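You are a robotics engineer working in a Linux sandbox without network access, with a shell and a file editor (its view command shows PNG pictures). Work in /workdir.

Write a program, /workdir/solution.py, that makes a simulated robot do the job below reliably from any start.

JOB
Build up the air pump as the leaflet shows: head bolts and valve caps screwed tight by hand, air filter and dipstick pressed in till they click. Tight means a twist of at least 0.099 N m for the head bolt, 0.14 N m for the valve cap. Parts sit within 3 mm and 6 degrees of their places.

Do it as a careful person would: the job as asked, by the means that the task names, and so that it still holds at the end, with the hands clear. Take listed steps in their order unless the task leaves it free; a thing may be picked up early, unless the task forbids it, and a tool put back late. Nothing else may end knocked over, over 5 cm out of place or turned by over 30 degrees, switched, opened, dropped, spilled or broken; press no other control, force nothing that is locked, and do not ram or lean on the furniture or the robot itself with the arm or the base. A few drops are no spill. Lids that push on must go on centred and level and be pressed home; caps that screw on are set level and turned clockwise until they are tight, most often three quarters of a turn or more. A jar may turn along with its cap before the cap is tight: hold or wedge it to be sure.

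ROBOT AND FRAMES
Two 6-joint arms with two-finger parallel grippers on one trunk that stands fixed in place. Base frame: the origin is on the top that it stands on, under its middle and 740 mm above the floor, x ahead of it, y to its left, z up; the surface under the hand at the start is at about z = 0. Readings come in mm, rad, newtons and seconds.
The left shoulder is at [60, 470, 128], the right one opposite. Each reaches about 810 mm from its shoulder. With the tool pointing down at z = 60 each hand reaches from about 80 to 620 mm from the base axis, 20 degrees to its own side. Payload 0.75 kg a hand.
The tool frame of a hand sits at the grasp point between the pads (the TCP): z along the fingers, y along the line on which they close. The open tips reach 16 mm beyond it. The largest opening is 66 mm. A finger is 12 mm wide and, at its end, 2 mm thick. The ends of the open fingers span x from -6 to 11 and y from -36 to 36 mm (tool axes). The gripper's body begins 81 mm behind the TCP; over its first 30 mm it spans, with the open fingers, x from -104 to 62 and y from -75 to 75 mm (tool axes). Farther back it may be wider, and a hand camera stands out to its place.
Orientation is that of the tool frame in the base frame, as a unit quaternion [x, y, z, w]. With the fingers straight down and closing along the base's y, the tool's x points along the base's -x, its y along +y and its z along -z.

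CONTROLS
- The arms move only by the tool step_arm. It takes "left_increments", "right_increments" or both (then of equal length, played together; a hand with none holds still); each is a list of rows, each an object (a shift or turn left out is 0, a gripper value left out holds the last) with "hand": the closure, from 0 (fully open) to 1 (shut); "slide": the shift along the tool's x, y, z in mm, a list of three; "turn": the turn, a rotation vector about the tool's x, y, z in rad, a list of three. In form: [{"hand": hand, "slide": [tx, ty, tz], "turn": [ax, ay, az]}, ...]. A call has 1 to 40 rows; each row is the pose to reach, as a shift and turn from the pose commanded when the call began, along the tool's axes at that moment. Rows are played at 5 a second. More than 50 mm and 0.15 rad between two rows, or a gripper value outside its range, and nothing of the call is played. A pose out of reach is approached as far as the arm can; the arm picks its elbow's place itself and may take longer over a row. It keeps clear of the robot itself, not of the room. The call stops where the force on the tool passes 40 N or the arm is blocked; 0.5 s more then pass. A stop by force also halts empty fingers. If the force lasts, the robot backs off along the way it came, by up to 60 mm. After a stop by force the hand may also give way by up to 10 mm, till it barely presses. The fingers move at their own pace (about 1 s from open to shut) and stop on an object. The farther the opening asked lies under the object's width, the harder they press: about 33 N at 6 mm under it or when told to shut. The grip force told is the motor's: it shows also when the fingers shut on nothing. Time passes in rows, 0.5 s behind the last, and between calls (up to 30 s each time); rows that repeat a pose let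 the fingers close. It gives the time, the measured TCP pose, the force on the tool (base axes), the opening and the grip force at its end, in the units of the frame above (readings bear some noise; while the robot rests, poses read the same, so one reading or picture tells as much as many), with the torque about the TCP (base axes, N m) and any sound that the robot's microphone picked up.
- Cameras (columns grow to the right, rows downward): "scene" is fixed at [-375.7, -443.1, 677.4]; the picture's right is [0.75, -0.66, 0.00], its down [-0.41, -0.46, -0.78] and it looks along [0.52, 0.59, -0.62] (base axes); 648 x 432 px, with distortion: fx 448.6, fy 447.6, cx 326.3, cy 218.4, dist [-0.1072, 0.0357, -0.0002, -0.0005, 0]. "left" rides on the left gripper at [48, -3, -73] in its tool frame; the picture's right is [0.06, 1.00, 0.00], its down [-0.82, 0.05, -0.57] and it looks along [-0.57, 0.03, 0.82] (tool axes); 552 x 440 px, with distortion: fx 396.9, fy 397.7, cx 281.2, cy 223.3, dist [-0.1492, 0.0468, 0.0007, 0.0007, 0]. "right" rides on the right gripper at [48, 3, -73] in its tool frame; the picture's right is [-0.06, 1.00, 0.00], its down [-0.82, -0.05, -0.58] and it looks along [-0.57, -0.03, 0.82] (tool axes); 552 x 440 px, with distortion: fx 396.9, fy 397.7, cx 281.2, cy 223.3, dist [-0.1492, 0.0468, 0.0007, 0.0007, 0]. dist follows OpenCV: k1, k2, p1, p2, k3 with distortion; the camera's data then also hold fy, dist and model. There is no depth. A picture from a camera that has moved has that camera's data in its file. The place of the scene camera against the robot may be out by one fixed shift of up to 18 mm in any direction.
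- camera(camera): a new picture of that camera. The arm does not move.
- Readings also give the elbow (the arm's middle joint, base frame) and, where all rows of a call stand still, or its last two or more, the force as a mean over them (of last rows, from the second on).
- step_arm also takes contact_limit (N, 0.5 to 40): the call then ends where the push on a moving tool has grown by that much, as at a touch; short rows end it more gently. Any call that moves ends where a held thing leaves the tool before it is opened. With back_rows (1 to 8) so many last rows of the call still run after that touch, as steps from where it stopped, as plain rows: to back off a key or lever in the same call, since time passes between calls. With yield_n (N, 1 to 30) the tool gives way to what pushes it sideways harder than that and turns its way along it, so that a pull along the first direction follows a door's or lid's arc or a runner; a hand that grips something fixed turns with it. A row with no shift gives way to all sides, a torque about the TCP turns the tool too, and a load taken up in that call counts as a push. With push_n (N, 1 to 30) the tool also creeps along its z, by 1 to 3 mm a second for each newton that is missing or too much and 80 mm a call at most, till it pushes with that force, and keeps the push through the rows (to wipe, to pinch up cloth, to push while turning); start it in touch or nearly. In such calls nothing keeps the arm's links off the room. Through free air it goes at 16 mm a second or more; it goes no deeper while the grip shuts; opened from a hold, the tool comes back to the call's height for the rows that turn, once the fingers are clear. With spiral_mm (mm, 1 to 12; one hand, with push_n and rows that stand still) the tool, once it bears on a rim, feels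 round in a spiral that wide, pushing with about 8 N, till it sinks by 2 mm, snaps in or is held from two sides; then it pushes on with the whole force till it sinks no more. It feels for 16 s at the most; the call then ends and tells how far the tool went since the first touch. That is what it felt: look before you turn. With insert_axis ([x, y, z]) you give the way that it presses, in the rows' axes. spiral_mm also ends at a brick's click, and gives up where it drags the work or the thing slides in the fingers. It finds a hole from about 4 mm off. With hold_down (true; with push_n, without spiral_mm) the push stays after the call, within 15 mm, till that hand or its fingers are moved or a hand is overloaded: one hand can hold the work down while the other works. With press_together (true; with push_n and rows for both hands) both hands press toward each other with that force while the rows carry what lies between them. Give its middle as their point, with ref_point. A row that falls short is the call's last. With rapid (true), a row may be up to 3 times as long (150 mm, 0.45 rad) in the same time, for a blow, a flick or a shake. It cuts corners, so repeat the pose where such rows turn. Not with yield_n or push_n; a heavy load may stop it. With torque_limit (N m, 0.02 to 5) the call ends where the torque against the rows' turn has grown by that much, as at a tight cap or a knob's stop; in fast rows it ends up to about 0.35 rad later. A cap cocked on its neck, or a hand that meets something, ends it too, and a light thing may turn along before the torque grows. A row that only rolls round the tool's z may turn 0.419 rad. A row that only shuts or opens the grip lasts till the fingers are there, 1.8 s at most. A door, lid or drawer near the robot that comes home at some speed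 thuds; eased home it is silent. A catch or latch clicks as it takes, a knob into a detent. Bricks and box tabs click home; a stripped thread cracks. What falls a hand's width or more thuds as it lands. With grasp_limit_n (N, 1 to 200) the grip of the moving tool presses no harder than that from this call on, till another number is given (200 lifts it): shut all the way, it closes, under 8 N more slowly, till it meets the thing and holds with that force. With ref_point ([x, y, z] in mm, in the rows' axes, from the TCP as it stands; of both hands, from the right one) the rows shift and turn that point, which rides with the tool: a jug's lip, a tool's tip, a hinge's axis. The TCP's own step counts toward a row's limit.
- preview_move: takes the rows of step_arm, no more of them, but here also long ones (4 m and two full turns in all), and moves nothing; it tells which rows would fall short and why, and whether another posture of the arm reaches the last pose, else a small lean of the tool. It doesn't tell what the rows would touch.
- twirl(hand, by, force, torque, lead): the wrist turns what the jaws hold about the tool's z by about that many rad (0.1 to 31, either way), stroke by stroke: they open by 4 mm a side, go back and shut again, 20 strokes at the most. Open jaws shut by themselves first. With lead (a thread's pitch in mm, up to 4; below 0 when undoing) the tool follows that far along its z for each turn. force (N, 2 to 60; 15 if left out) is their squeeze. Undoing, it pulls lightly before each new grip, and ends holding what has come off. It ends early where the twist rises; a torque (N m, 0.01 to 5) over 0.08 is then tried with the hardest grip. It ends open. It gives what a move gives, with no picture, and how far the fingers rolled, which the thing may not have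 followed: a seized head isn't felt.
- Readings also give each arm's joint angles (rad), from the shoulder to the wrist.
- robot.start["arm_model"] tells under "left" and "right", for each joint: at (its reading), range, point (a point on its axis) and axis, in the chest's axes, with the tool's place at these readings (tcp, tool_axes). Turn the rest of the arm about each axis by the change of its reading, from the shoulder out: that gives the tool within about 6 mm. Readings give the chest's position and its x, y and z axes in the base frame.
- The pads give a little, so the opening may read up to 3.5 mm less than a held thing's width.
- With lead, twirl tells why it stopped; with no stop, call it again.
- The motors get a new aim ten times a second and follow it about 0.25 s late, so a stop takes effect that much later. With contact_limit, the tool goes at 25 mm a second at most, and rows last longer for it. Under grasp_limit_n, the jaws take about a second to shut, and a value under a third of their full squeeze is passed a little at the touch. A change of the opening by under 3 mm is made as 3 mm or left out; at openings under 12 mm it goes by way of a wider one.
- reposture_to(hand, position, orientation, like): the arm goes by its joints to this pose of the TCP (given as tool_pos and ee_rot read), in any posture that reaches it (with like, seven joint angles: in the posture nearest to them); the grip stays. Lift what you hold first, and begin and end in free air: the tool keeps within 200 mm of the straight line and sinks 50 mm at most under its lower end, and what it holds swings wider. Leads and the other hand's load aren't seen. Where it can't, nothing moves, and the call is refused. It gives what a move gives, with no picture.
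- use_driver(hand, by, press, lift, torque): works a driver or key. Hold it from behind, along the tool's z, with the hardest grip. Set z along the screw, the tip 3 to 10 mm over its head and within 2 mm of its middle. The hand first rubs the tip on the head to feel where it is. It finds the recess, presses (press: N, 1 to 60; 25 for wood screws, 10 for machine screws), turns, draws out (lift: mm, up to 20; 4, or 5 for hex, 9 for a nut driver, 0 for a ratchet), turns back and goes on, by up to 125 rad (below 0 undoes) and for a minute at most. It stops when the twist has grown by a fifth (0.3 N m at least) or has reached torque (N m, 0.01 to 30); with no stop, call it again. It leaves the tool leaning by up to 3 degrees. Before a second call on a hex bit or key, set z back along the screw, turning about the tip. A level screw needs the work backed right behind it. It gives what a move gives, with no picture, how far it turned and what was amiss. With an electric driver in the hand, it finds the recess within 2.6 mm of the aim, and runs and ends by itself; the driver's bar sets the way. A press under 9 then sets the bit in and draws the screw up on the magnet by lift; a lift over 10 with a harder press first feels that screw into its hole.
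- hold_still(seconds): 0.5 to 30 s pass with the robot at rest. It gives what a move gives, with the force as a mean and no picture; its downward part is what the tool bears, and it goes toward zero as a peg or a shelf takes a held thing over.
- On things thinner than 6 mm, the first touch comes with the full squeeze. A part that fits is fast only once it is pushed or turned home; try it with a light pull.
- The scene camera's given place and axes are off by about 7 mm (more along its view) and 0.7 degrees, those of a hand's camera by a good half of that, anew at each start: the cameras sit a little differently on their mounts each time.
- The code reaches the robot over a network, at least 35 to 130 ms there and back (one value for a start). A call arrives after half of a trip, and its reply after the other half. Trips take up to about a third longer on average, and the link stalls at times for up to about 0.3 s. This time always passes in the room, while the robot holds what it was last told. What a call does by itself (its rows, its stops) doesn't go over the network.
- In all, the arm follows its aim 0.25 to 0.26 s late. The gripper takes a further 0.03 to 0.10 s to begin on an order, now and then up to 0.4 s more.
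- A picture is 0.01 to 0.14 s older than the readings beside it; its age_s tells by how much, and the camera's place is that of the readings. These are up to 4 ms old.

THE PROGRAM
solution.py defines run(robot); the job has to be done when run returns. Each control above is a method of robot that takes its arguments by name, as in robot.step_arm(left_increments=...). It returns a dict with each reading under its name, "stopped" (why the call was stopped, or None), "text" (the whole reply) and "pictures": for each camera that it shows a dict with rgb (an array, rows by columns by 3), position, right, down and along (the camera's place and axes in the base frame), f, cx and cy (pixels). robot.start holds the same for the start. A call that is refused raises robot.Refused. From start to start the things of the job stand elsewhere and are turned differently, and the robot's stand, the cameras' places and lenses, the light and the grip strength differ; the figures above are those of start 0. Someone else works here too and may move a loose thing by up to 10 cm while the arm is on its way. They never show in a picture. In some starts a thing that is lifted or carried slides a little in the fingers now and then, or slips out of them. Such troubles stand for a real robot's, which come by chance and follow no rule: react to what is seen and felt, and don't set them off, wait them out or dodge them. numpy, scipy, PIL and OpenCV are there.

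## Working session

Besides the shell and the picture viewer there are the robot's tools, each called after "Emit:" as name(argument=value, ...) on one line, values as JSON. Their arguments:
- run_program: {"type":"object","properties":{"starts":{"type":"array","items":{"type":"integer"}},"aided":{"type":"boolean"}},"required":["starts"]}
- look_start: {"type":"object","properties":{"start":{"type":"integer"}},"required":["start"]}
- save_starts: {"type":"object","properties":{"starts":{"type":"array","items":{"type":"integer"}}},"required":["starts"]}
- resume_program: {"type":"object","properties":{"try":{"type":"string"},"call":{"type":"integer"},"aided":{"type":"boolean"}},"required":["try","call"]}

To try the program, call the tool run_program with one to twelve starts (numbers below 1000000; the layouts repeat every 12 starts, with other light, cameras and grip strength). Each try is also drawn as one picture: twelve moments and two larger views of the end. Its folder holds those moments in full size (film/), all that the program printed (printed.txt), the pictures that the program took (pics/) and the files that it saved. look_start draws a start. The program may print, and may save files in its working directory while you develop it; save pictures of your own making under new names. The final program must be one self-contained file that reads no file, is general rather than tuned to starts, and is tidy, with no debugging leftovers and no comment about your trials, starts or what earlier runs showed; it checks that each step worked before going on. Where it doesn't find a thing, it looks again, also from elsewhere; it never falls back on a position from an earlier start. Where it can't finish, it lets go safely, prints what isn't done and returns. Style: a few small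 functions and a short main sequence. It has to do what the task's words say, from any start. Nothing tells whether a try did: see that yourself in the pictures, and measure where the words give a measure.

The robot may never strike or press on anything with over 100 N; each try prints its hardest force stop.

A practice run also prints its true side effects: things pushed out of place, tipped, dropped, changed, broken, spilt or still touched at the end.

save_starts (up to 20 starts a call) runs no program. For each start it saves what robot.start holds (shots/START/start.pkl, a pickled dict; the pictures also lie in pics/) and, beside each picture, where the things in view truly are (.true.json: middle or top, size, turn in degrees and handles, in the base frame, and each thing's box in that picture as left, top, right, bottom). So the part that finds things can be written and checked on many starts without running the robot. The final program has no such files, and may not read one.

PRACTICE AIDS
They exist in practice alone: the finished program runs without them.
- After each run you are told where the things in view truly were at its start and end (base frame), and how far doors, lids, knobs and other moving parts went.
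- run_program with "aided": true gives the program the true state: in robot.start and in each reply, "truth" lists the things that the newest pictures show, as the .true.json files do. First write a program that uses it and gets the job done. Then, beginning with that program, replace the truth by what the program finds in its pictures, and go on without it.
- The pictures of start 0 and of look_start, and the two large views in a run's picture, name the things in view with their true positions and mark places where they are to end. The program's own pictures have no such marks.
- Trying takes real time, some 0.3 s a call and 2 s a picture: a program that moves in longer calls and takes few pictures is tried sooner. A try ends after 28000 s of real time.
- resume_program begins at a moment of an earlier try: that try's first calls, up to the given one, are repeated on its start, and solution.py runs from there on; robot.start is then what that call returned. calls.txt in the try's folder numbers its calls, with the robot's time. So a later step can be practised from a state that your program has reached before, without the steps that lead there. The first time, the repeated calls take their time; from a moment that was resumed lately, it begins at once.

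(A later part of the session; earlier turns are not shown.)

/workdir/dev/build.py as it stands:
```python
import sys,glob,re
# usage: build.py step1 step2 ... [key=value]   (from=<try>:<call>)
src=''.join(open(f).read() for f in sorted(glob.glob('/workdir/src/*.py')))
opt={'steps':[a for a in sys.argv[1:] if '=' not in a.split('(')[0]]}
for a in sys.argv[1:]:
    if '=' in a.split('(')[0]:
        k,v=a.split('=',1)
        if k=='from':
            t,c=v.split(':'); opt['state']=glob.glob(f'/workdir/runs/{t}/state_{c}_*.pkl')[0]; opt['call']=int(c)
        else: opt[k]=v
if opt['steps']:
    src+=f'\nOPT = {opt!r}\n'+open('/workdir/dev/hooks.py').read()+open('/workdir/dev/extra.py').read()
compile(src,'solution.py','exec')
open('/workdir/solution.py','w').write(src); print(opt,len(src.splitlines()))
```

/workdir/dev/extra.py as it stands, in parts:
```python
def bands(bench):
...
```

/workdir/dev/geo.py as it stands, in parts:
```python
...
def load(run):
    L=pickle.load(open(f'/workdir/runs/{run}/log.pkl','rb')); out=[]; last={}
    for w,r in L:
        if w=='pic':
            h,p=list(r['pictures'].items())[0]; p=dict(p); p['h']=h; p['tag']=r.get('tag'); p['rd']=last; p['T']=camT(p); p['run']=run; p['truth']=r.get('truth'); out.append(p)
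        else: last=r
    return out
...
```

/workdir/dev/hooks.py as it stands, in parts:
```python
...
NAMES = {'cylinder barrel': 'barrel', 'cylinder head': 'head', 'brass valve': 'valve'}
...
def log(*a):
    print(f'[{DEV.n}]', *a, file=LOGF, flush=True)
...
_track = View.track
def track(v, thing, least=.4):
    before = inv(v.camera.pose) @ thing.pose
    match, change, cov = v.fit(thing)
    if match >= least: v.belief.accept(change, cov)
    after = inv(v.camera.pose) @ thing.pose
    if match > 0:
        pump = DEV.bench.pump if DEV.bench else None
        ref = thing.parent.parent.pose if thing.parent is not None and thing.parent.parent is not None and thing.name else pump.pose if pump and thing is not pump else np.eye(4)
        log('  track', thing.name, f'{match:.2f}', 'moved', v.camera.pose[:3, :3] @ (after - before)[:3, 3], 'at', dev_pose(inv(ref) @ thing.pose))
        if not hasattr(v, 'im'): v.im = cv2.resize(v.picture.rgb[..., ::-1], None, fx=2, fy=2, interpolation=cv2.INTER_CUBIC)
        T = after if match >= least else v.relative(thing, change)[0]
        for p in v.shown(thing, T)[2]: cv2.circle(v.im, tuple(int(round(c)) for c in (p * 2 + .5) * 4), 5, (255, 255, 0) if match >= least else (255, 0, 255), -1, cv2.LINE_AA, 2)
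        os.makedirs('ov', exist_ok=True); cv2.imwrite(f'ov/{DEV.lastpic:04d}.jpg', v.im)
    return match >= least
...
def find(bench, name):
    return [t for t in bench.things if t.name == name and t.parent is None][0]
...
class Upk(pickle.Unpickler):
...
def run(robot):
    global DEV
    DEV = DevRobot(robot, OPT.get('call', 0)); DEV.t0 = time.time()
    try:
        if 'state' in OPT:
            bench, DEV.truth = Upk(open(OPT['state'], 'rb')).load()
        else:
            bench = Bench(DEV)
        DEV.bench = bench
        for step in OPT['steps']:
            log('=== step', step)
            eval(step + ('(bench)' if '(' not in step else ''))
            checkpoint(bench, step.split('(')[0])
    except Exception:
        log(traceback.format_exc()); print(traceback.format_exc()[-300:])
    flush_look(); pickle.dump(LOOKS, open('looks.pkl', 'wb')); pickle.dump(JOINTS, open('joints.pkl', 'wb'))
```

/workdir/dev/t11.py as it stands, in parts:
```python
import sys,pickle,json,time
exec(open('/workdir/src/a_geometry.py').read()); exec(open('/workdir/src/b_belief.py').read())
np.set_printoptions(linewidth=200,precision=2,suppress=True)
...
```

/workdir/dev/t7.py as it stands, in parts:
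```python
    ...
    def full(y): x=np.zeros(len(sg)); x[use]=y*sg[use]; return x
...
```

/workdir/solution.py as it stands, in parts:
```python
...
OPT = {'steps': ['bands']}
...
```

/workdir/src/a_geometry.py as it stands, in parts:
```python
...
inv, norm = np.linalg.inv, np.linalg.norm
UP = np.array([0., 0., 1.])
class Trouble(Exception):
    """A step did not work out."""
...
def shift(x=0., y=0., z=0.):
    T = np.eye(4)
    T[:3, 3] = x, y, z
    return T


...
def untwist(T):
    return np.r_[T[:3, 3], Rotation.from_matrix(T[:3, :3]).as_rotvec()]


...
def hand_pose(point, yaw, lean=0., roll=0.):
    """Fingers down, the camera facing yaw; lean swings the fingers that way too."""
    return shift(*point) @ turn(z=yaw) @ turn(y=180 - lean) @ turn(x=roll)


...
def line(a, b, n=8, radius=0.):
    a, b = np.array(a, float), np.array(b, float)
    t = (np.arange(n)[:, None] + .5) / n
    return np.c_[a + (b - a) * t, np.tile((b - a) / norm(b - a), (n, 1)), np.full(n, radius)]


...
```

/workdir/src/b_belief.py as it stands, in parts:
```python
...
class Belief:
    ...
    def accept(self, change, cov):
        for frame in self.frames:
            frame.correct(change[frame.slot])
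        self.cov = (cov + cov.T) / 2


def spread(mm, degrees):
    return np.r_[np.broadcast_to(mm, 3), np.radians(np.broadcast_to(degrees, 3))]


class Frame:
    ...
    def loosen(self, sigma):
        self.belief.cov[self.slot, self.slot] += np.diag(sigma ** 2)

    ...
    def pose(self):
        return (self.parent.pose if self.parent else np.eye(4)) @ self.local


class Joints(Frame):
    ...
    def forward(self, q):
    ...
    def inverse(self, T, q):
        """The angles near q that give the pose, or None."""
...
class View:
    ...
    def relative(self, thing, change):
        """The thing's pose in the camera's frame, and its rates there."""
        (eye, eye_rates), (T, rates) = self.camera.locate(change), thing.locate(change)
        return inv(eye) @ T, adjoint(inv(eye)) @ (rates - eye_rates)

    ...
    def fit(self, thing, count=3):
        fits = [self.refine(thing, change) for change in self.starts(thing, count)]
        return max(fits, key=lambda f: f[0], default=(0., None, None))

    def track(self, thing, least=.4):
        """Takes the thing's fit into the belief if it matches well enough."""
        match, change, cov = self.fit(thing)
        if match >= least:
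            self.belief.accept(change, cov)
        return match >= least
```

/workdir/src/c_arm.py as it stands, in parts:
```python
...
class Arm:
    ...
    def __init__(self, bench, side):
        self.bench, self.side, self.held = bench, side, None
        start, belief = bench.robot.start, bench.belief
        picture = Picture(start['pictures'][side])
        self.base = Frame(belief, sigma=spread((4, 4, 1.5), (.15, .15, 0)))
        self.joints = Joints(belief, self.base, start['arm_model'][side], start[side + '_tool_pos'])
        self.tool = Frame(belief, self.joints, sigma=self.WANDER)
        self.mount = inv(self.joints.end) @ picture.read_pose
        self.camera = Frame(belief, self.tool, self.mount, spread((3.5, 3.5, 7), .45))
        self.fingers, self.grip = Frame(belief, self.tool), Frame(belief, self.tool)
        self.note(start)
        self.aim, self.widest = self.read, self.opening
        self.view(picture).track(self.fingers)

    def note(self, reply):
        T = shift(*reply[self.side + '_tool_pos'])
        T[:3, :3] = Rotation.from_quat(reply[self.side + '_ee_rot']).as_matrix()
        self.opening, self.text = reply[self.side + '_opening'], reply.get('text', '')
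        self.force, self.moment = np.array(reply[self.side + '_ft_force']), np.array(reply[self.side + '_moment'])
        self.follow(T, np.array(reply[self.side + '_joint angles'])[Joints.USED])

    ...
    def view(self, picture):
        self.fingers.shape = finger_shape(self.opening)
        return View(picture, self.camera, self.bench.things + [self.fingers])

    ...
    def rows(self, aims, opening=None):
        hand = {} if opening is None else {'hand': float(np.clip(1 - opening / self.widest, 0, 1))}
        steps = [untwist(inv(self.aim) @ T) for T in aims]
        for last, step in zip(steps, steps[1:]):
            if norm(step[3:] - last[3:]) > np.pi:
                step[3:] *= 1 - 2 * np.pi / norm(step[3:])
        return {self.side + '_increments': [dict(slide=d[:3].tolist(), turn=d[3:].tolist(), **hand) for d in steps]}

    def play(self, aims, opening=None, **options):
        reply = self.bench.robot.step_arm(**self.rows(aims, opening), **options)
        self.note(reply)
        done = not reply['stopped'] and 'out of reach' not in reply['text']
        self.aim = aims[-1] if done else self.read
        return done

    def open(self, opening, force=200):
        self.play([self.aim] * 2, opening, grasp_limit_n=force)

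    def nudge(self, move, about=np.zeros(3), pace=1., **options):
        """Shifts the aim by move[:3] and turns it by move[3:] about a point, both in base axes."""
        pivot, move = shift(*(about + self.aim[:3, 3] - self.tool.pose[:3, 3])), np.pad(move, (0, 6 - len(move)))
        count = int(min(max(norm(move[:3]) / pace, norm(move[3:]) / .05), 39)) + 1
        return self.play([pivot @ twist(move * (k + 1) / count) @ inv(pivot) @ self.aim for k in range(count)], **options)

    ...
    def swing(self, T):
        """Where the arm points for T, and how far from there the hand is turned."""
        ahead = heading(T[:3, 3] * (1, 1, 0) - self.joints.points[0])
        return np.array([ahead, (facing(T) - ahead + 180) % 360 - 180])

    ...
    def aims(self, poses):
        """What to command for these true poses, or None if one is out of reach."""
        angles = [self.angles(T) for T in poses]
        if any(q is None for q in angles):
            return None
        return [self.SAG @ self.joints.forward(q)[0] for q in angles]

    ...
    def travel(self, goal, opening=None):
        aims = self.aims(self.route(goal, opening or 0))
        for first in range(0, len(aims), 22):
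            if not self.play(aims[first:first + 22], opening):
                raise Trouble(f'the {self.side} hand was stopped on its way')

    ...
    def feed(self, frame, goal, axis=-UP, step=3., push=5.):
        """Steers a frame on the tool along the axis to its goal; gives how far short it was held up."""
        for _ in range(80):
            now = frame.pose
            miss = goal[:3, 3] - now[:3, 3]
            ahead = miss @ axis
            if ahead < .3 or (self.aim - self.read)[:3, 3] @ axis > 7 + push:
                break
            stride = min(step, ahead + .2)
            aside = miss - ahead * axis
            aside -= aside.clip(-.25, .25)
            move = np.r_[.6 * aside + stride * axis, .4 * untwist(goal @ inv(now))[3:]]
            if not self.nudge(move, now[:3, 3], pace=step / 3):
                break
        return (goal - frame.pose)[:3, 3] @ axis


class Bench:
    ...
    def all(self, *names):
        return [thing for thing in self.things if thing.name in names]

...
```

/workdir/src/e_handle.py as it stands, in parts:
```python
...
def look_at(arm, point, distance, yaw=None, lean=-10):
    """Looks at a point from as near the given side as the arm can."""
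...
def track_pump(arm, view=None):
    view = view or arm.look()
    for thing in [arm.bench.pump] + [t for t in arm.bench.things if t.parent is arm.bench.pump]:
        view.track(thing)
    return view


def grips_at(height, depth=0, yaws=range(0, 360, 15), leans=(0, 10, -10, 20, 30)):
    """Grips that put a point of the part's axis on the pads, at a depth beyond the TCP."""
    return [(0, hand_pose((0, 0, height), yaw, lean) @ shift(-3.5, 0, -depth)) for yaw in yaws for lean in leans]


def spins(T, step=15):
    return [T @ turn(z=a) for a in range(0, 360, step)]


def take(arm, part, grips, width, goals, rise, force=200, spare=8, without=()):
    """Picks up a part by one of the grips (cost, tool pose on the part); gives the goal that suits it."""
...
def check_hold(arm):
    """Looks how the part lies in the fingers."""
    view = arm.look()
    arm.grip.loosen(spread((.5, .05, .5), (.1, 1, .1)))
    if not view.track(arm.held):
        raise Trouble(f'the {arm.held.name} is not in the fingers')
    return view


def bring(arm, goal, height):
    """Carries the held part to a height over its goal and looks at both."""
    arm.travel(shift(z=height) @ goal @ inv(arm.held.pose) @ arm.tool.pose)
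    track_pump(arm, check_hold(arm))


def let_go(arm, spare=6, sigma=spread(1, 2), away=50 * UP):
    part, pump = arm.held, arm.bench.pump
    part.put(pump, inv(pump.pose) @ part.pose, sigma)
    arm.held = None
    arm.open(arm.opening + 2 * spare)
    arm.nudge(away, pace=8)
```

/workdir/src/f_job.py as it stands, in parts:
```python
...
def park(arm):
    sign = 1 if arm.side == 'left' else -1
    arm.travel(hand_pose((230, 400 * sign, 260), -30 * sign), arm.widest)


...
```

Emit:
run_program(starts=[1,2,3,4], aided=true)

```text
start 1: the program ran to its end; ended at 136 s after 145 calls; force stops 0; side effects: none; picture: runs/020_start1/film.png
truly, at the start (base frame, mm): piston middle [42.0, 112.0, 17.0], turned -60.0 degrees; piston pin middle [25.0, -100.0, 21.0], turned 1.0 degrees; cylinder barrel middle [12.0, 293.0, 28.0], turned -80.0 degrees; cylinder head middle [134.0, 206.0, 14.0], turned -96.0 degrees; brass valve middle [138.0, -248.0, 7.0], turned -97.0 degrees; valve spring middle [145.0, -107.0, 8.0], turned -125.0 degrees; brass valve middle [-7.0, -262.0, 7.0], turned -84.0 degrees; valve spring middle [-9.0, -183.0, 8.0], turned -92.0 degrees; head bolt middle [210.0, -131.0, 57.0], turned -90.0 degrees; head bolt middle [210.0, -167.0, 57.0], turned -90.0 degrees; head bolt middle [210.0, -203.0, 57.0], turned -90.0 degrees; head bolt middle [210.0, -239.0, 57.0], turned -90.0 degrees; valve cap middle [98.0, -99.0, 11.0], turned -107.0 degrees; valve cap middle [245.0, -46.0, 11.0], turned -88.0 degrees; air filter middle [220.0, 336.0, 50.0], turned -90.0 degrees; dipstick middle [220.0, 274.0, 26.0], turned -90.0 degrees
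truly, at the end (base frame, mm): piston middle [42.0, 112.0, 17.0], turned -60.0 degrees; piston pin middle [25.0, -100.0, 21.0], turned 1.0 degrees; cylinder barrel middle [12.0, 293.0, 28.0], turned -80.0 degrees; cylinder head middle [134.0, 206.0, 14.0], turned -96.0 degrees; brass valve middle [138.0, -248.0, 7.0], turned -97.0 degrees; valve spring middle [145.0, -107.0, 8.0], turned -125.0 degrees; brass valve middle [-7.0, -262.0, 7.0], turned -84.0 degrees; valve spring middle [-9.0, -183.0, 8.0], turned -92.0 degrees; valve cap middle [98.0, -99.0, 11.0], turned -107.0 degrees; air filter middle [220.0, 336.0, 50.0], turned -90.0 degrees; dipstick middle [220.0, 274.0, 26.0], turned -90.0 degrees; crankcase middle [147.0, 51.0, 46.0], turned -90.0 degrees; leaflet middle [448.0, 3.0, 133.0], turned -76.0 degrees; silicone spray can middle [543.0, 495.0, 100.0], turned -84.0 degrees
checkpoint bands 145

start 2: the program ran to its end; ended at 129 s after 145 calls; force stops 0; side effects: none; picture: runs/020_start2/film.png
truly, at the start (base frame, mm): piston middle [-1.0, 138.0, 17.0], turned -125.0 degrees; piston pin middle [25.0, -100.0, 21.0], turned 1.0 degrees; cylinder barrel middle [15.0, 258.0, 28.0], turned -60.0 degrees; cylinder head middle [123.0, 240.0, 14.0], turned -83.0 degrees; brass valve middle [-12.0, -78.0, 7.0], turned -104.0 degrees; valve spring middle [16.0, -180.0, 8.0], turned -72.0 degrees; brass valve middle [94.0, -87.0, 7.0], turned -104.0 degrees; valve spring middle [-29.0, -154.0, 8.0], turned -87.0 degrees; head bolt middle [210.0, -131.0, 57.0], turned -90.0 degrees; head bolt middle [210.0, -167.0, 57.0], turned -90.0 degrees; head bolt middle [210.0, -203.0, 57.0], turned -90.0 degrees; head bolt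 middle [210.0, -239.0, 57.0], turned -90.0 degrees; valve cap middle [164.0, -50.0, 11.0], turned -107.0 degrees; valve cap middle [141.0, -201.0, 11.0], turned -111.0 degrees; air filter middle [220.0, 336.0, 50.0], turned -90.0 degrees; dipstick middle [220.0, 274.0, 26.0], turned -90.0 degrees
truly, at the end (base frame, mm): piston middle [-1.0, 138.0, 17.0], turned -125.0 degrees; piston pin middle [25.0, -100.0, 21.0], turned 1.0 degrees; cylinder barrel middle [15.0, 258.0, 28.0], turned -60.0 degrees; cylinder head middle [123.0, 240.0, 14.0], turned -83.0 degrees; brass valve middle [-12.0, -78.0, 7.0], turned -104.0 degrees; valve spring middle [16.0, -180.0, 8.0], turned -72.0 degrees; brass valve middle [94.0, -87.0, 7.0], turned -104.0 degrees; valve spring middle [-29.0, -154.0, 8.0], turned -87.0 degrees; head bolt middle [210.0, -131.0, 57.0], turned -90.0 degrees; head bolt middle [210.0, -167.0, 57.0], turned -90.0 degrees; head bolt middle [210.0, -203.0, 57.0], turned -90.0 degrees; head bolt middle [210.0, -239.0, 57.0], turned -90.0 degrees; valve cap middle [164.0, -50.0, 11.0], turned -107.0 degrees; valve cap middle [141.0, -201.0, 11.0], turned -111.0 degrees; air filter middle [220.0, 336.0, 50.0], turned -90.0 degrees; dipstick middle [220.0, 274.0, 26.0], turned -90.0 degrees
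checkpoint bands 145

start 3: the program ran to its end; ended at 128 s after 145 calls; force stops 0; side effects: none; picture: runs/020_start3/film.png
truly, at the start (base frame, mm): piston middle [12.0, 99.0, 17.0], turned -102.0 degrees; piston pin middle [25.0, -100.0, 21.0], turned 1.0 degrees; cylinder barrel middle [12.0, 280.0, 28.0], turned -105.0 degrees; cylinder head middle [133.0, 206.0, 14.0], turned -83.0 degrees; brass valve middle [-15.0, -128.0, 7.0], turned -74.0 degrees; valve spring middle [25.0, -186.0, 8.0], turned -105.0 degrees; brass valve middle [126.0, -284.0, 7.0], turned -114.0 degrees; valve spring middle [92.0, -97.0, 8.0], turned -107.0 degrees; head bolt middle [210.0, -131.0, 57.0], turned -90.0 degrees; head bolt middle [210.0, -167.0, 57.0], turned -90.0 degrees; head bolt middle [210.0, -203.0, 57.0], turned -90.0 degrees; head bolt middle [210.0, -239.0, 57.0], turned -90.0 degrees; valve cap middle [246.0, -27.0, 11.0], turned -97.0 degrees; valve cap middle [156.0, -151.0, 11.0], turned -87.0 degrees; air filter middle [220.0, 336.0, 50.0], turned -90.0 degrees; dipstick middle [220.0, 274.0, 26.0], turned -90.0 degrees
truly, at the end (base frame, mm): piston middle [12.0, 99.0, 17.0], turned -102.0 degrees; piston pin middle [25.0, -100.0, 21.0], turned 1.0 degrees; cylinder barrel middle [12.0, 280.0, 28.0], turned -105.0 degrees; cylinder head middle [133.0, 206.0, 14.0], turned -83.0 degrees; brass valve middle [-15.0, -128.0, 7.0], turned -74.0 degrees; valve spring middle [25.0, -186.0, 8.0], turned -105.0 degrees; valve spring middle [92.0, -97.0, 8.0], turned -107.0 degrees; head bolt middle [210.0, -239.0, 57.0], turned -90.0 degrees; valve cap middle [156.0, -151.0, 11.0], turned -87.0 degrees; air filter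 middle [220.0, 336.0, 50.0], turned -90.0 degrees; dipstick middle [220.0, 274.0, 26.0], turned -90.0 degrees; crankcase middle [147.0, 51.0, 46.0], turned -90.0 degrees; leaflet middle [439.0, 27.0, 133.0], turned -77.0 degrees; silicone spray can middle [543.0, 495.0, 100.0], turned -84.0 degrees
checkpoint bands 145

start 4: the program ran to its end; ended at 135 s after 145 calls; force stops 0; side effects: none; picture: runs/020_start4/film.png
truly, at the start (base frame, mm): piston middle [13.0, 221.0, 17.0], turned -71.0 degrees; piston pin middle [25.0, -100.0, 21.0], turned 1.0 degrees; cylinder barrel middle [25.0, 309.0, 28.0], turned -107.0 degrees; cylinder head middle [109.0, 264.0, 14.0], turned -91.0 degrees; brass valve middle [-17.0, -173.0, 7.0], turned -64.0 degrees; valve spring middle [-36.0, -74.0, 8.0], turned -71.0 degrees; brass valve middle [127.0, -260.0, 7.0], turned -71.0 degrees; valve spring middle [31.0, -226.0, 8.0], turned -65.0 degrees; head bolt middle [210.0, -131.0, 57.0], turned -90.0 degrees; head bolt middle [210.0, -167.0, 57.0], turned -90.0 degrees; head bolt middle [210.0, -203.0, 57.0], turned -90.0 degrees; head bolt middle [210.0, -239.0, 57.0], turned -90.0 degrees; valve cap middle [203.0, -52.0, 11.0], turned -75.0 degrees; valve cap middle [147.0, -129.0, 11.0], turned -100.0 degrees; air filter middle [220.0, 336.0, 50.0], turned -90.0 degrees; dipstick middle [220.0, 274.0, 26.0], turned -90.0 degrees
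truly, at the end (base frame, mm): piston middle [13.0, 221.0, 17.0], turned -71.0 degrees; piston pin middle [25.0, -100.0, 21.0], turned 1.0 degrees; cylinder barrel middle [25.0, 309.0, 28.0], turned -107.0 degrees; cylinder head middle [109.0, 264.0, 14.0], turned -91.0 degrees; brass valve middle [-17.0, -173.0, 7.0], turned -64.0 degrees; valve spring middle [-36.0, -74.0, 8.0], turned -71.0 degrees; brass valve middle [127.0, -260.0, 7.0], turned -71.0 degrees; valve spring middle [31.0, -226.0, 8.0], turned -65.0 degrees; valve cap middle [203.0, -52.0, 11.0], turned -75.0 degrees; valve cap middle [147.0, -129.0, 11.0], turned -100.0 degrees; air filter middle [220.0, 336.0, 50.0], turned -90.0 degrees; dipstick middle [220.0, 274.0, 26.0], turned -90.0 degrees; crankcase middle [147.0, 51.0, 46.0], turned -90.0 degrees; leaflet middle [456.0, -10.0, 133.0], turned -89.0 degrees; silicone spray can middle [543.0, 495.0, 100.0], turned -84.0 degrees; carton middle [543.0, 613.0, 20.0], turned -87.0 degrees
checkpoint bands 145
```

```bash
cd /workdir; grep checkpoint runs/020_*/log.txt; python - <<'E'
import pickle,numpy as np,cv2,glob
rows=[]
cols=[(255,0,0),(0,160,0),(0,0,255),(0,0,0)]
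D=[pickle.load(open(f,'rb')) for f in sorted(glob.glob('/workdir/runs/020_*/bands.pkl'))]
for p in range(4):
    ims=[]
    for j in range(6):
        im=np.full((220,260,3),255,np.uint8)
        for v in (-1,0,1): cv2.line(im,(0,110+v*70),(260,110+v*70),(210,210,210))
        for d,c in zip(D,cols):
            e=d[p][:,j]-d[p][:,6+j]
            cv2.polylines(im,[np.c_[5+8*np.arange(len(e)),110-70*e].astype(np.int32)],False,c,1,cv2.LINE_AA)
        cv2.putText(im,f'p{p} j{j}',(5,15),0,.5,(0,0,0)); ims.append(im)
    rows.append(np.hstack(ims))
cv2.imwrite('/workdir/v/a.png',np.vstack(rows))
E
```

```text
runs/020_start1/log.txt:[145] === checkpoint bands 79s cpu 2
runs/020_start2/log.txt:[145] === checkpoint bands 76s cpu 2
runs/020_start3/log.txt:[145] === checkpoint bands 76s cpu 2
runs/020_start4/log.txt:[145] === checkpoint bands 78s cpu 2
```

View /workdir/v/a.png

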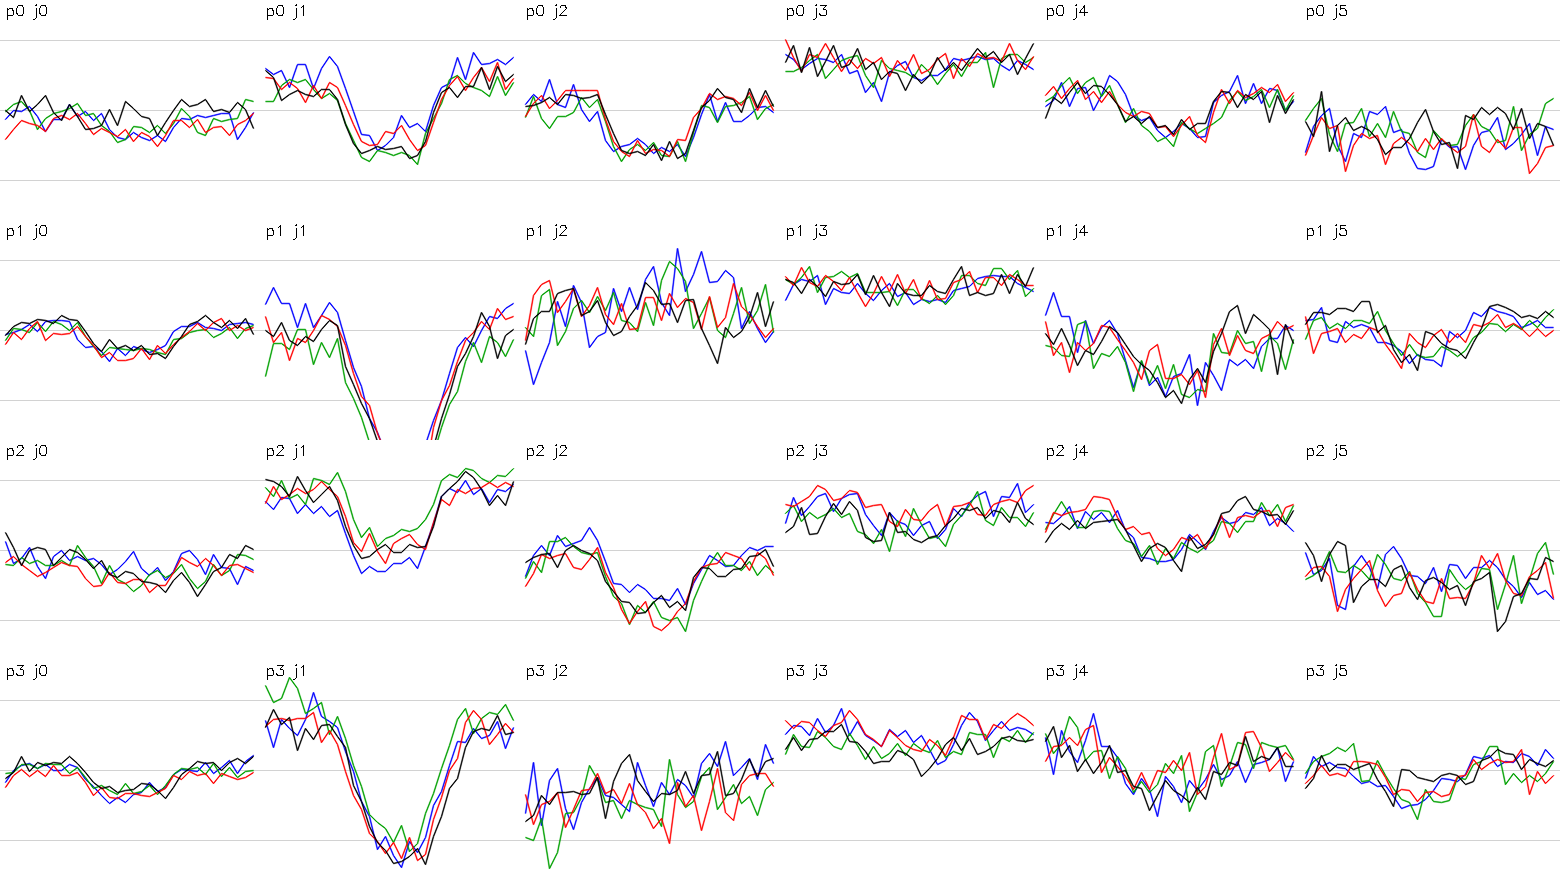

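```bash
cd /workdir; python - <<'E'
s=open('src/c_arm.py').read()
s=s.replace("""        self.aim, self.widest = self.read, self.opening
""","""        self.aim = self.sent = self.read
        self.way, self.widest = np.zeros(6), self.opening
""")
s=s.replace("steps = [untwist(inv(self.aim) @ T) for T in aims]","steps = [untwist(inv(self.sent) @ T) for T in aims]")
a=s.index("    def play("); b=s.index("    def open(")
s=s[:a]+'''    def lead(self, aims):
        """The poses to send: shoulder and elbow are led by what their friction holds back."""
        q, poses = self.joints.inverse(self.aim, self.joints.read), []
        for T in aims:
            last, q = q, self.joints.inverse(T, q)
            if q is None:
                raise Trouble(f'the {self.side} arm is at the end of its reach')
            self.way = (self.way + (q - last) / np.radians(.06)).clip(-1, 1)
            friction = GAIN * np.radians([0, norm((T[:3, 3] - self.joints.points[0])[:2]) / 760, .3 * ELBOW, 0, .15, 0])
            poses.append(self.joints.forward(q + self.way * friction)[0])
        return poses

    def play(self, aims, opening=None, **options):
        poses = self.lead(aims)
        reply = self.bench.robot.step_arm(**self.rows(poses, opening), **options)
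        self.note(reply)
        done = not reply['stopped'] and 'out of reach' not in reply['text']
        self.aim, self.sent, self.way = (aims[-1], poses[-1], self.way) if done else (self.read, self.read, 0 * self.way)
        return done

'''+s[b:]
open('src/c_arm.py','w').write(s)
E
cat > dev/extra.py <<'E'
GAIN, ELBOW = 1, 1
def bands(bench):
    global GAIN, ELBOW
    for arm, sign in ((bench.right, -1),):
        park(bench.left); park(bench.right)
        for p in ((210, 230, 130), (150, 50, 130), (177, -72, 200)):
            p = np.array(p) * (1, sign, 1)
            T = hand_pose(p, arm.swing(shift(*p))[0], 12)
            for GAIN, ELBOW in ((0, 0), (1, 1), (1, 0)):
                arm.travel(shift(z=20) @ T); arm.travel(T)
                T0, A0, errs = arm.read, arm.aim, []
                for d, n in (((0, 0, -3), 3), ((0, 0, 3), 5), ((0, 0, -3), 4), ((0, 2, 0), 3), ((0, -2, 0), 3), ((0, 0, -3), 3)):
                    for k in range(n):
                        arm.nudge(np.array(d, float))
                        errs.append((arm.read - T0)[:3, 3] - (arm.aim - A0)[:3, 3])
                errs = np.array(errs); errs -= errs[2]
                print(p, GAIN, ELBOW, 'std', errs.std(0), 'ptp', np.ptp(errs, axis=0), 'step', np.diff(errs, axis=0).std(0))
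E
python dev/build.py bands
```

```text
{'steps': ['bands']} 1096
```

Emit:
run_program(starts=[1,4], aided=true)

```text
start 1: the program ran to its end; ended at 292 s after 229 calls; force stops 0; side effects: none; picture: runs/021_start1/film.png
truly, at the start (base frame, mm): piston middle [42.0, 112.0, 17.0], turned -60.0 degrees; piston pin middle [25.0, -100.0, 21.0], turned 1.0 degrees; cylinder barrel middle [12.0, 293.0, 28.0], turned -80.0 degrees; cylinder head middle [134.0, 206.0, 14.0], turned -96.0 degrees; brass valve middle [138.0, -248.0, 7.0], turned -97.0 degrees; valve spring middle [145.0, -107.0, 8.0], turned -125.0 degrees; brass valve middle [-7.0, -262.0, 7.0], turned -84.0 degrees; valve spring middle [-9.0, -183.0, 8.0], turned -92.0 degrees; head bolt middle [210.0, -131.0, 57.0], turned -90.0 degrees; head bolt middle [210.0, -167.0, 57.0], turned -90.0 degrees; head bolt middle [210.0, -203.0, 57.0], turned -90.0 degrees; head bolt middle [210.0, -239.0, 57.0], turned -90.0 degrees; valve cap middle [98.0, -99.0, 11.0], turned -107.0 degrees; valve cap middle [245.0, -46.0, 11.0], turned -88.0 degrees; air filter middle [220.0, 336.0, 50.0], turned -90.0 degrees; dipstick middle [220.0, 274.0, 26.0], turned -90.0 degrees
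truly, at the end (base frame, mm): piston middle [42.0, 112.0, 17.0], turned -60.0 degrees; piston pin middle [25.0, -100.0, 21.0], turned 1.0 degrees; cylinder barrel middle [12.0, 293.0, 28.0], turned -80.0 degrees; cylinder head middle [134.0, 206.0, 14.0], turned -96.0 degrees; brass valve middle [138.0, -248.0, 7.0], turned -97.0 degrees; valve spring middle [145.0, -107.0, 8.0], turned -125.0 degrees; brass valve middle [-7.0, -262.0, 7.0], turned -84.0 degrees; valve spring middle [-9.0, -183.0, 8.0], turned -92.0 degrees; valve cap middle [98.0, -99.0, 11.0], turned -107.0 degrees; valve cap middle [245.0, -46.0, 11.0], turned -88.0 degrees; air filter middle [220.0, 336.0, 50.0], turned -90.0 degrees; dipstick middle [220.0, 274.0, 26.0], turned -90.0 degrees; crankcase middle [147.0, 51.0, 46.0], turned -90.0 degrees; leaflet middle [448.0, 3.0, 133.0], turned -76.0 degrees; silicone spray can middle [543.0, 495.0, 100.0], turned -84.0 degrees
[ 210 -230  130] 0 0 std [0.77 1.32 2.93] ptp [2.60 4.60 9.60] step [0.56 1.06 1.91]
[ 210 -230  130] 1 1 std [0.40 0.81 0.82] ptp [1.60 3.00 2.70] step [0.36 0.69 0.88]
[ 210 -230  130] 1 0 std [0.73 1.65 2.12] ptp [2.10 5.30 6.70] step [0.63 1.23 1.46]
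[150 -50 130] 0 0 std [0.25 1.14 2.83] ptp [ 1.00  4.10 10.50] step [0.19 1.06 1.91]
[150 -50 130] 1 1 std [0.41 0.46 1.00] ptp [1.40 1.60 4.00] step [0.33 0.58 0.89]
[150 -50 130] 1 0 std [0.44 1.70 2.36] ptp [1.60 4.70 7.30] step [0.32 1.32 1.75]
[177  72 200] 0 0 std [0.45 0.86 4.35] ptp [ 1.80  3.20 15.30] step [0.23 0.66 2.98]
[177  72 200] 1 1 std [0.47 0.51 1.00] ptp [1.90 1.90 3.40] step [0.33 0.58 1.36]
[177  72 200] 1 0 std [0.34 1.04 1.10] ptp [1.00 3.40 3.40] step [0.27 0.95 0.87]
checkpoint bands 229

start 4: the program ran to its end; ended at 293 s after 229 calls; force stops 0; side effects: none; picture: runs/021_start4/film.png
truly, at the start (base frame, mm): piston middle [13.0, 221.0, 17.0], turned -71.0 degrees; piston pin middle [25.0, -100.0, 21.0], turned 1.0 degrees; cylinder barrel middle [25.0, 309.0, 28.0], turned -107.0 degrees; cylinder head middle [109.0, 264.0, 14.0], turned -91.0 degrees; brass valve middle [-17.0, -173.0, 7.0], turned -64.0 degrees; valve spring middle [-36.0, -74.0, 8.0], turned -71.0 degrees; brass valve middle [127.0, -260.0, 7.0], turned -71.0 degrees; valve spring middle [31.0, -226.0, 8.0], turned -65.0 degrees; head bolt middle [210.0, -131.0, 57.0], turned -90.0 degrees; head bolt middle [210.0, -167.0, 57.0], turned -90.0 degrees; head bolt middle [210.0, -203.0, 57.0], turned -90.0 degrees; head bolt middle [210.0, -239.0, 57.0], turned -90.0 degrees; valve cap middle [203.0, -52.0, 11.0], turned -75.0 degrees; valve cap middle [147.0, -129.0, 11.0], turned -100.0 degrees; air filter middle [220.0, 336.0, 50.0], turned -90.0 degrees; dipstick middle [220.0, 274.0, 26.0], turned -90.0 degrees
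truly, at the end (base frame, mm): piston middle [13.0, 221.0, 17.0], turned -71.0 degrees; piston pin middle [25.0, -100.0, 21.0], turned 1.0 degrees; cylinder barrel middle [25.0, 309.0, 28.0], turned -107.0 degrees; cylinder head middle [109.0, 264.0, 14.0], turned -91.0 degrees; brass valve middle [-17.0, -173.0, 7.0], turned -64.0 degrees; valve spring middle [-36.0, -74.0, 8.0], turned -71.0 degrees; brass valve middle [127.0, -260.0, 7.0], turned -71.0 degrees; valve spring middle [31.0, -226.0, 8.0], turned -65.0 degrees; head bolt middle [210.0, -131.0, 57.0], turned -90.0 degrees; head bolt middle [210.0, -167.0, 57.0], turned -90.0 degrees; valve cap middle [203.0, -52.0, 11.0], turned -75.0 degrees; valve cap middle [147.0, -129.0, 11.0], turned -100.0 degrees; air filter middle [220.0, 336.0, 50.0], turned -90.0 degrees; dipstick middle [220.0, 274.0, 26.0], turned -90.0 degrees; crankcase middle [147.0, 51.0, 46.0], turned -90.0 degrees; leaflet middle [456.0, -10.0, 133.0], turned -89.0 degrees
[ 210 -230  130] 0 0 std [0.77 1.45 2.66] ptp [2.50 5.10 8.60] step [0.54 1.14 1.72]
[ 210 -230  130] 1 1 std [0.30 0.67 0.73] ptp [1.10 2.30 2.80] step [0.33 0.66 0.72]
[ 210 -230  130] 1 0 std [0.94 1.75 1.94] ptp [2.90 5.20 6.00] step [0.60 1.18 1.42]
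[150 -50 130] 0 0 std [0.37 1.16 2.67] ptp [1.40 4.00 9.90] step [0.20 0.98 1.80]
[150 -50 130] 1 1 std [0.31 0.57 1.06] ptp [1.20 2.20 3.80] step [0.28 0.70 0.95]
[150 -50 130] 1 0 std [0.39 1.60 2.23] ptp [1.50 5.50 7.30] step [0.30 1.40 1.77]
[177  72 200] 0 0 std [0.40 0.83 4.16] ptp [ 1.70  3.10 14.30] step [0.27 0.57 3.15]
[177  72 200] 1 1 std [0.32 0.57 1.03] ptp [1.10 2.20 3.20] step [0.31 0.51 1.08]
[177  72 200] 1 0 std [0.37 1.01 2.66] ptp [ 1.40  3.20 10.10] step [0.24 0.87 2.09]
checkpoint bands 229
```

```bash
cd /workdir; python - <<'E'
s=open('src/c_arm.py').read()
s=s.replace("GAIN * np.radians([0, norm((T[:3, 3] - self.joints.points[0])[:2]) / 760, .3 * ELBOW, 0, .15, 0])","np.radians([0, norm((T[:3, 3] - self.joints.points[0])[:2]) / 720, .35, 0, .15, 0])")
s=s.replace("> 7 + push:","> 2 + push:")
open('src/c_arm.py','w').write(s)
s=open('dev/hooks.py').read()
s=s.replace("""            bench, DEV.truth = Upk(open(OPT['state'], 'rb')).load()
""","""            bench, DEV.truth = Upk(open(OPT['state'], 'rb')).load()
            for a in (bench.left, bench.right):
                if not hasattr(a, 'sent'): a.sent, a.way = a.aim, np.zeros(6)
""")
open('dev/hooks.py','w').write(s)
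s=open('src/b_belief.py').read()
a=s.index("    def track(self")
s=s[:a]+'''    def track(self, thing, least=.4, jump=None):
        """Takes the thing's fit into the belief if it matches; it may have jumped by (frame, sigma)."""
        match, change, cov = self.fit(thing)
        if jump:
            before = self.belief.cov.copy()
            jump[0].loosen(jump[1])
            far = self.fit(thing, 6)
            self.belief.cov = before
            if far[0] > match + .05:
                match, change, cov = far
        if match >= least:
            self.belief.accept(change, cov)
        self.match = match
        return match >= least
'''
open('src/b_belief.py','w').write(s)
s=open('dev/hooks.py').read()
s=s.replace("""def track(v, thing, least=.4):
    before = inv(v.camera.pose) @ thing.pose
    match, change, cov = v.fit(thing)
    if match >= least: v.belief.accept(change, cov)
""","""def track(v, thing, least=.4, jump=None):
    before = inv(v.camera.pose) @ thing.pose
    _track(v, thing, least, jump); match = v.match
""").replace("T = after if match >= least else v.relative(thing, change)[0]","T = after")
open('dev/hooks.py','w').write(s)
s=open('src/e_handle.py').read()
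s=s.replace("if not view.track(arm.held):","if not view.track(arm.held, jump=(arm.grip, spread((3, 0, 3), (1, 6, 1)))):")
open('src/e_handle.py','w').write(s)
E
cat > dev/extra.py <<'E'
def tell(name):
    log('TRUTH', [(o['centre'], o['yaw'], o.get('tilt'), o['foot_top_z']) for o in DEV.newtruth if NAMES.get(o['name'], o['name']) == name and norm(np.array(o['centre'][:2]) - DEV.bench.pump.pose[:2, 3]) < 65])
def drop_in(bench, name, seat, height, force):
    arm, pump, head = bench.right, bench.pump, bench.all('head')[0]
    park(bench.left)
    part = bench.find(name)
    mouth = take(arm, part, grips_at(height, 13), 15, spins(head.pose @ shift(*seat, 28)), 35 * UP, force, 6, [head])
    arm.nudge(25 * UP, pace=5)
    check_hold(arm)
    bring(arm, mouth, 30)
    arm.feed(part, shift(z=3) @ mouth)
    track_pump(arm)
    log('short', arm.feed(part, shift(z=5 - height) @ mouth, step=2))
    check_hold(arm)
    let_go(arm, 4, spread((.3, .3, 5), 1))
    track_pump(arm); tell(name)
    track_pump(arm, look_at(arm, mouth[:3, 3], 110, lean=-20)); tell(name)
E
python dev/build.py "drop_in(bench,'valve',SEATS[0],10.5,200)" "drop_in(bench,'valve',SEATS[1],10.5,200)" "drop_in(bench,'valve spring',SEATS[0],11.5,10)" "drop_in(bench,'valve spring',SEATS[1],11.5,10)" from=019_start0:880
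```

```text
{'steps': ["drop_in(bench,'valve',SEATS[0],10.5,200)", "drop_in(bench,'valve',SEATS[1],10.5,200)", "drop_in(bench,'valve spring',SEATS[0],11.5,10)", "drop_in(bench,'valve spring',SEATS[1],11.5,10)"], 'state': '/workdir/runs/019_start0/state_880_screw_bolt.pkl', 'call': 880} 1105
```

Emit:
resume_program(try="019_start0", call=880, aided=true)

```text
start 0: the program ran to its end; ended at 1287 s after 53 calls; force stops 0; side effects: ac head is still touched; picture: runs/022_start0/film.png
truly, at the start (base frame, mm): piston middle [0.0, 104.0, 17.0], turned -96.0 degrees; piston pin middle [25.0, -100.0, 21.0], turned 1.0 degrees; cylinder barrel middle [24.0, 270.0, 28.0], turned -77.0 degrees; cylinder head middle [148.0, 226.0, 14.0], turned -98.0 degrees; brass valve middle [27.0, -173.0, 7.0], turned -67.0 degrees; valve spring middle [75.0, -56.0, 8.0], turned -68.0 degrees; brass valve middle [103.0, -141.0, 7.0], turned -115.0 degrees; valve spring middle [48.0, -248.0, 8.0], turned -115.0 degrees; head bolt middle [210.0, -131.0, 57.0], turned -90.0 degrees; head bolt middle [210.0, -167.0, 57.0], turned -90.0 degrees; head bolt middle [210.0, -203.0, 57.0], turned -90.0 degrees; head bolt middle [210.0, -239.0, 57.0], turned -90.0 degrees; valve cap middle [244.0, -33.0, 11.0], turned -55.0 degrees; valve cap middle [120.0, -198.0, 11.0], turned -68.0 degrees; air filter middle [220.0, 336.0, 50.0], turned -90.0 degrees; dipstick middle [220.0, 274.0, 26.0], turned -90.0 degrees
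truly, at the end (base frame, mm): cylinder barrel middle [156.0, 49.0, 86.0], turned -90.0 degrees; cylinder head middle [156.0, 49.0, 122.0], turned -90.0 degrees; brass valve middle [156.0, 98.0, 120.0], turned -77.0 degrees; valve spring middle [75.0, -56.0, 8.0], turned -68.0 degrees; brass valve middle [103.0, -141.0, 7.0], turned -115.0 degrees; valve spring middle [48.0, -248.0, 8.0], turned -115.0 degrees; head bolt middle [178.0, 72.0, 98.0], turned -74.0 degrees; head bolt middle [134.0, 72.0, 98.0], turned 47.0 degrees; head bolt middle [178.0, 27.0, 98.0], turned -73.0 degrees; head bolt middle [161.0, -228.0, 5.0], turned 2.0 degrees; valve cap middle [244.0, -33.0, 11.0], turned -55.0 degrees; valve cap middle [119.0, -198.0, 11.0], turned -68.0 degrees; air filter middle [220.0, 336.0, 50.0], turned -90.0 degrees; dipstick middle [220.0, 274.0, 26.0], turned -90.0 degrees; crankcase middle [148.0, 50.0, 46.0], turned -90.0 degrees; leaflet middle [430.0, 133.0, 133.0], turned -85.0 degrees
                                 ~~~~~^^^^^^^^^^^^^^^^^^^^^^^
  File "solution.py", line 625, in play
    poses = self.lead(aims)
  File "solution.py", line 618, in lead
    raise Trouble(f'the {self.side} arm is at the end of its reach')
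<run_path>.Trouble: the right arm is at the end of its reach
```

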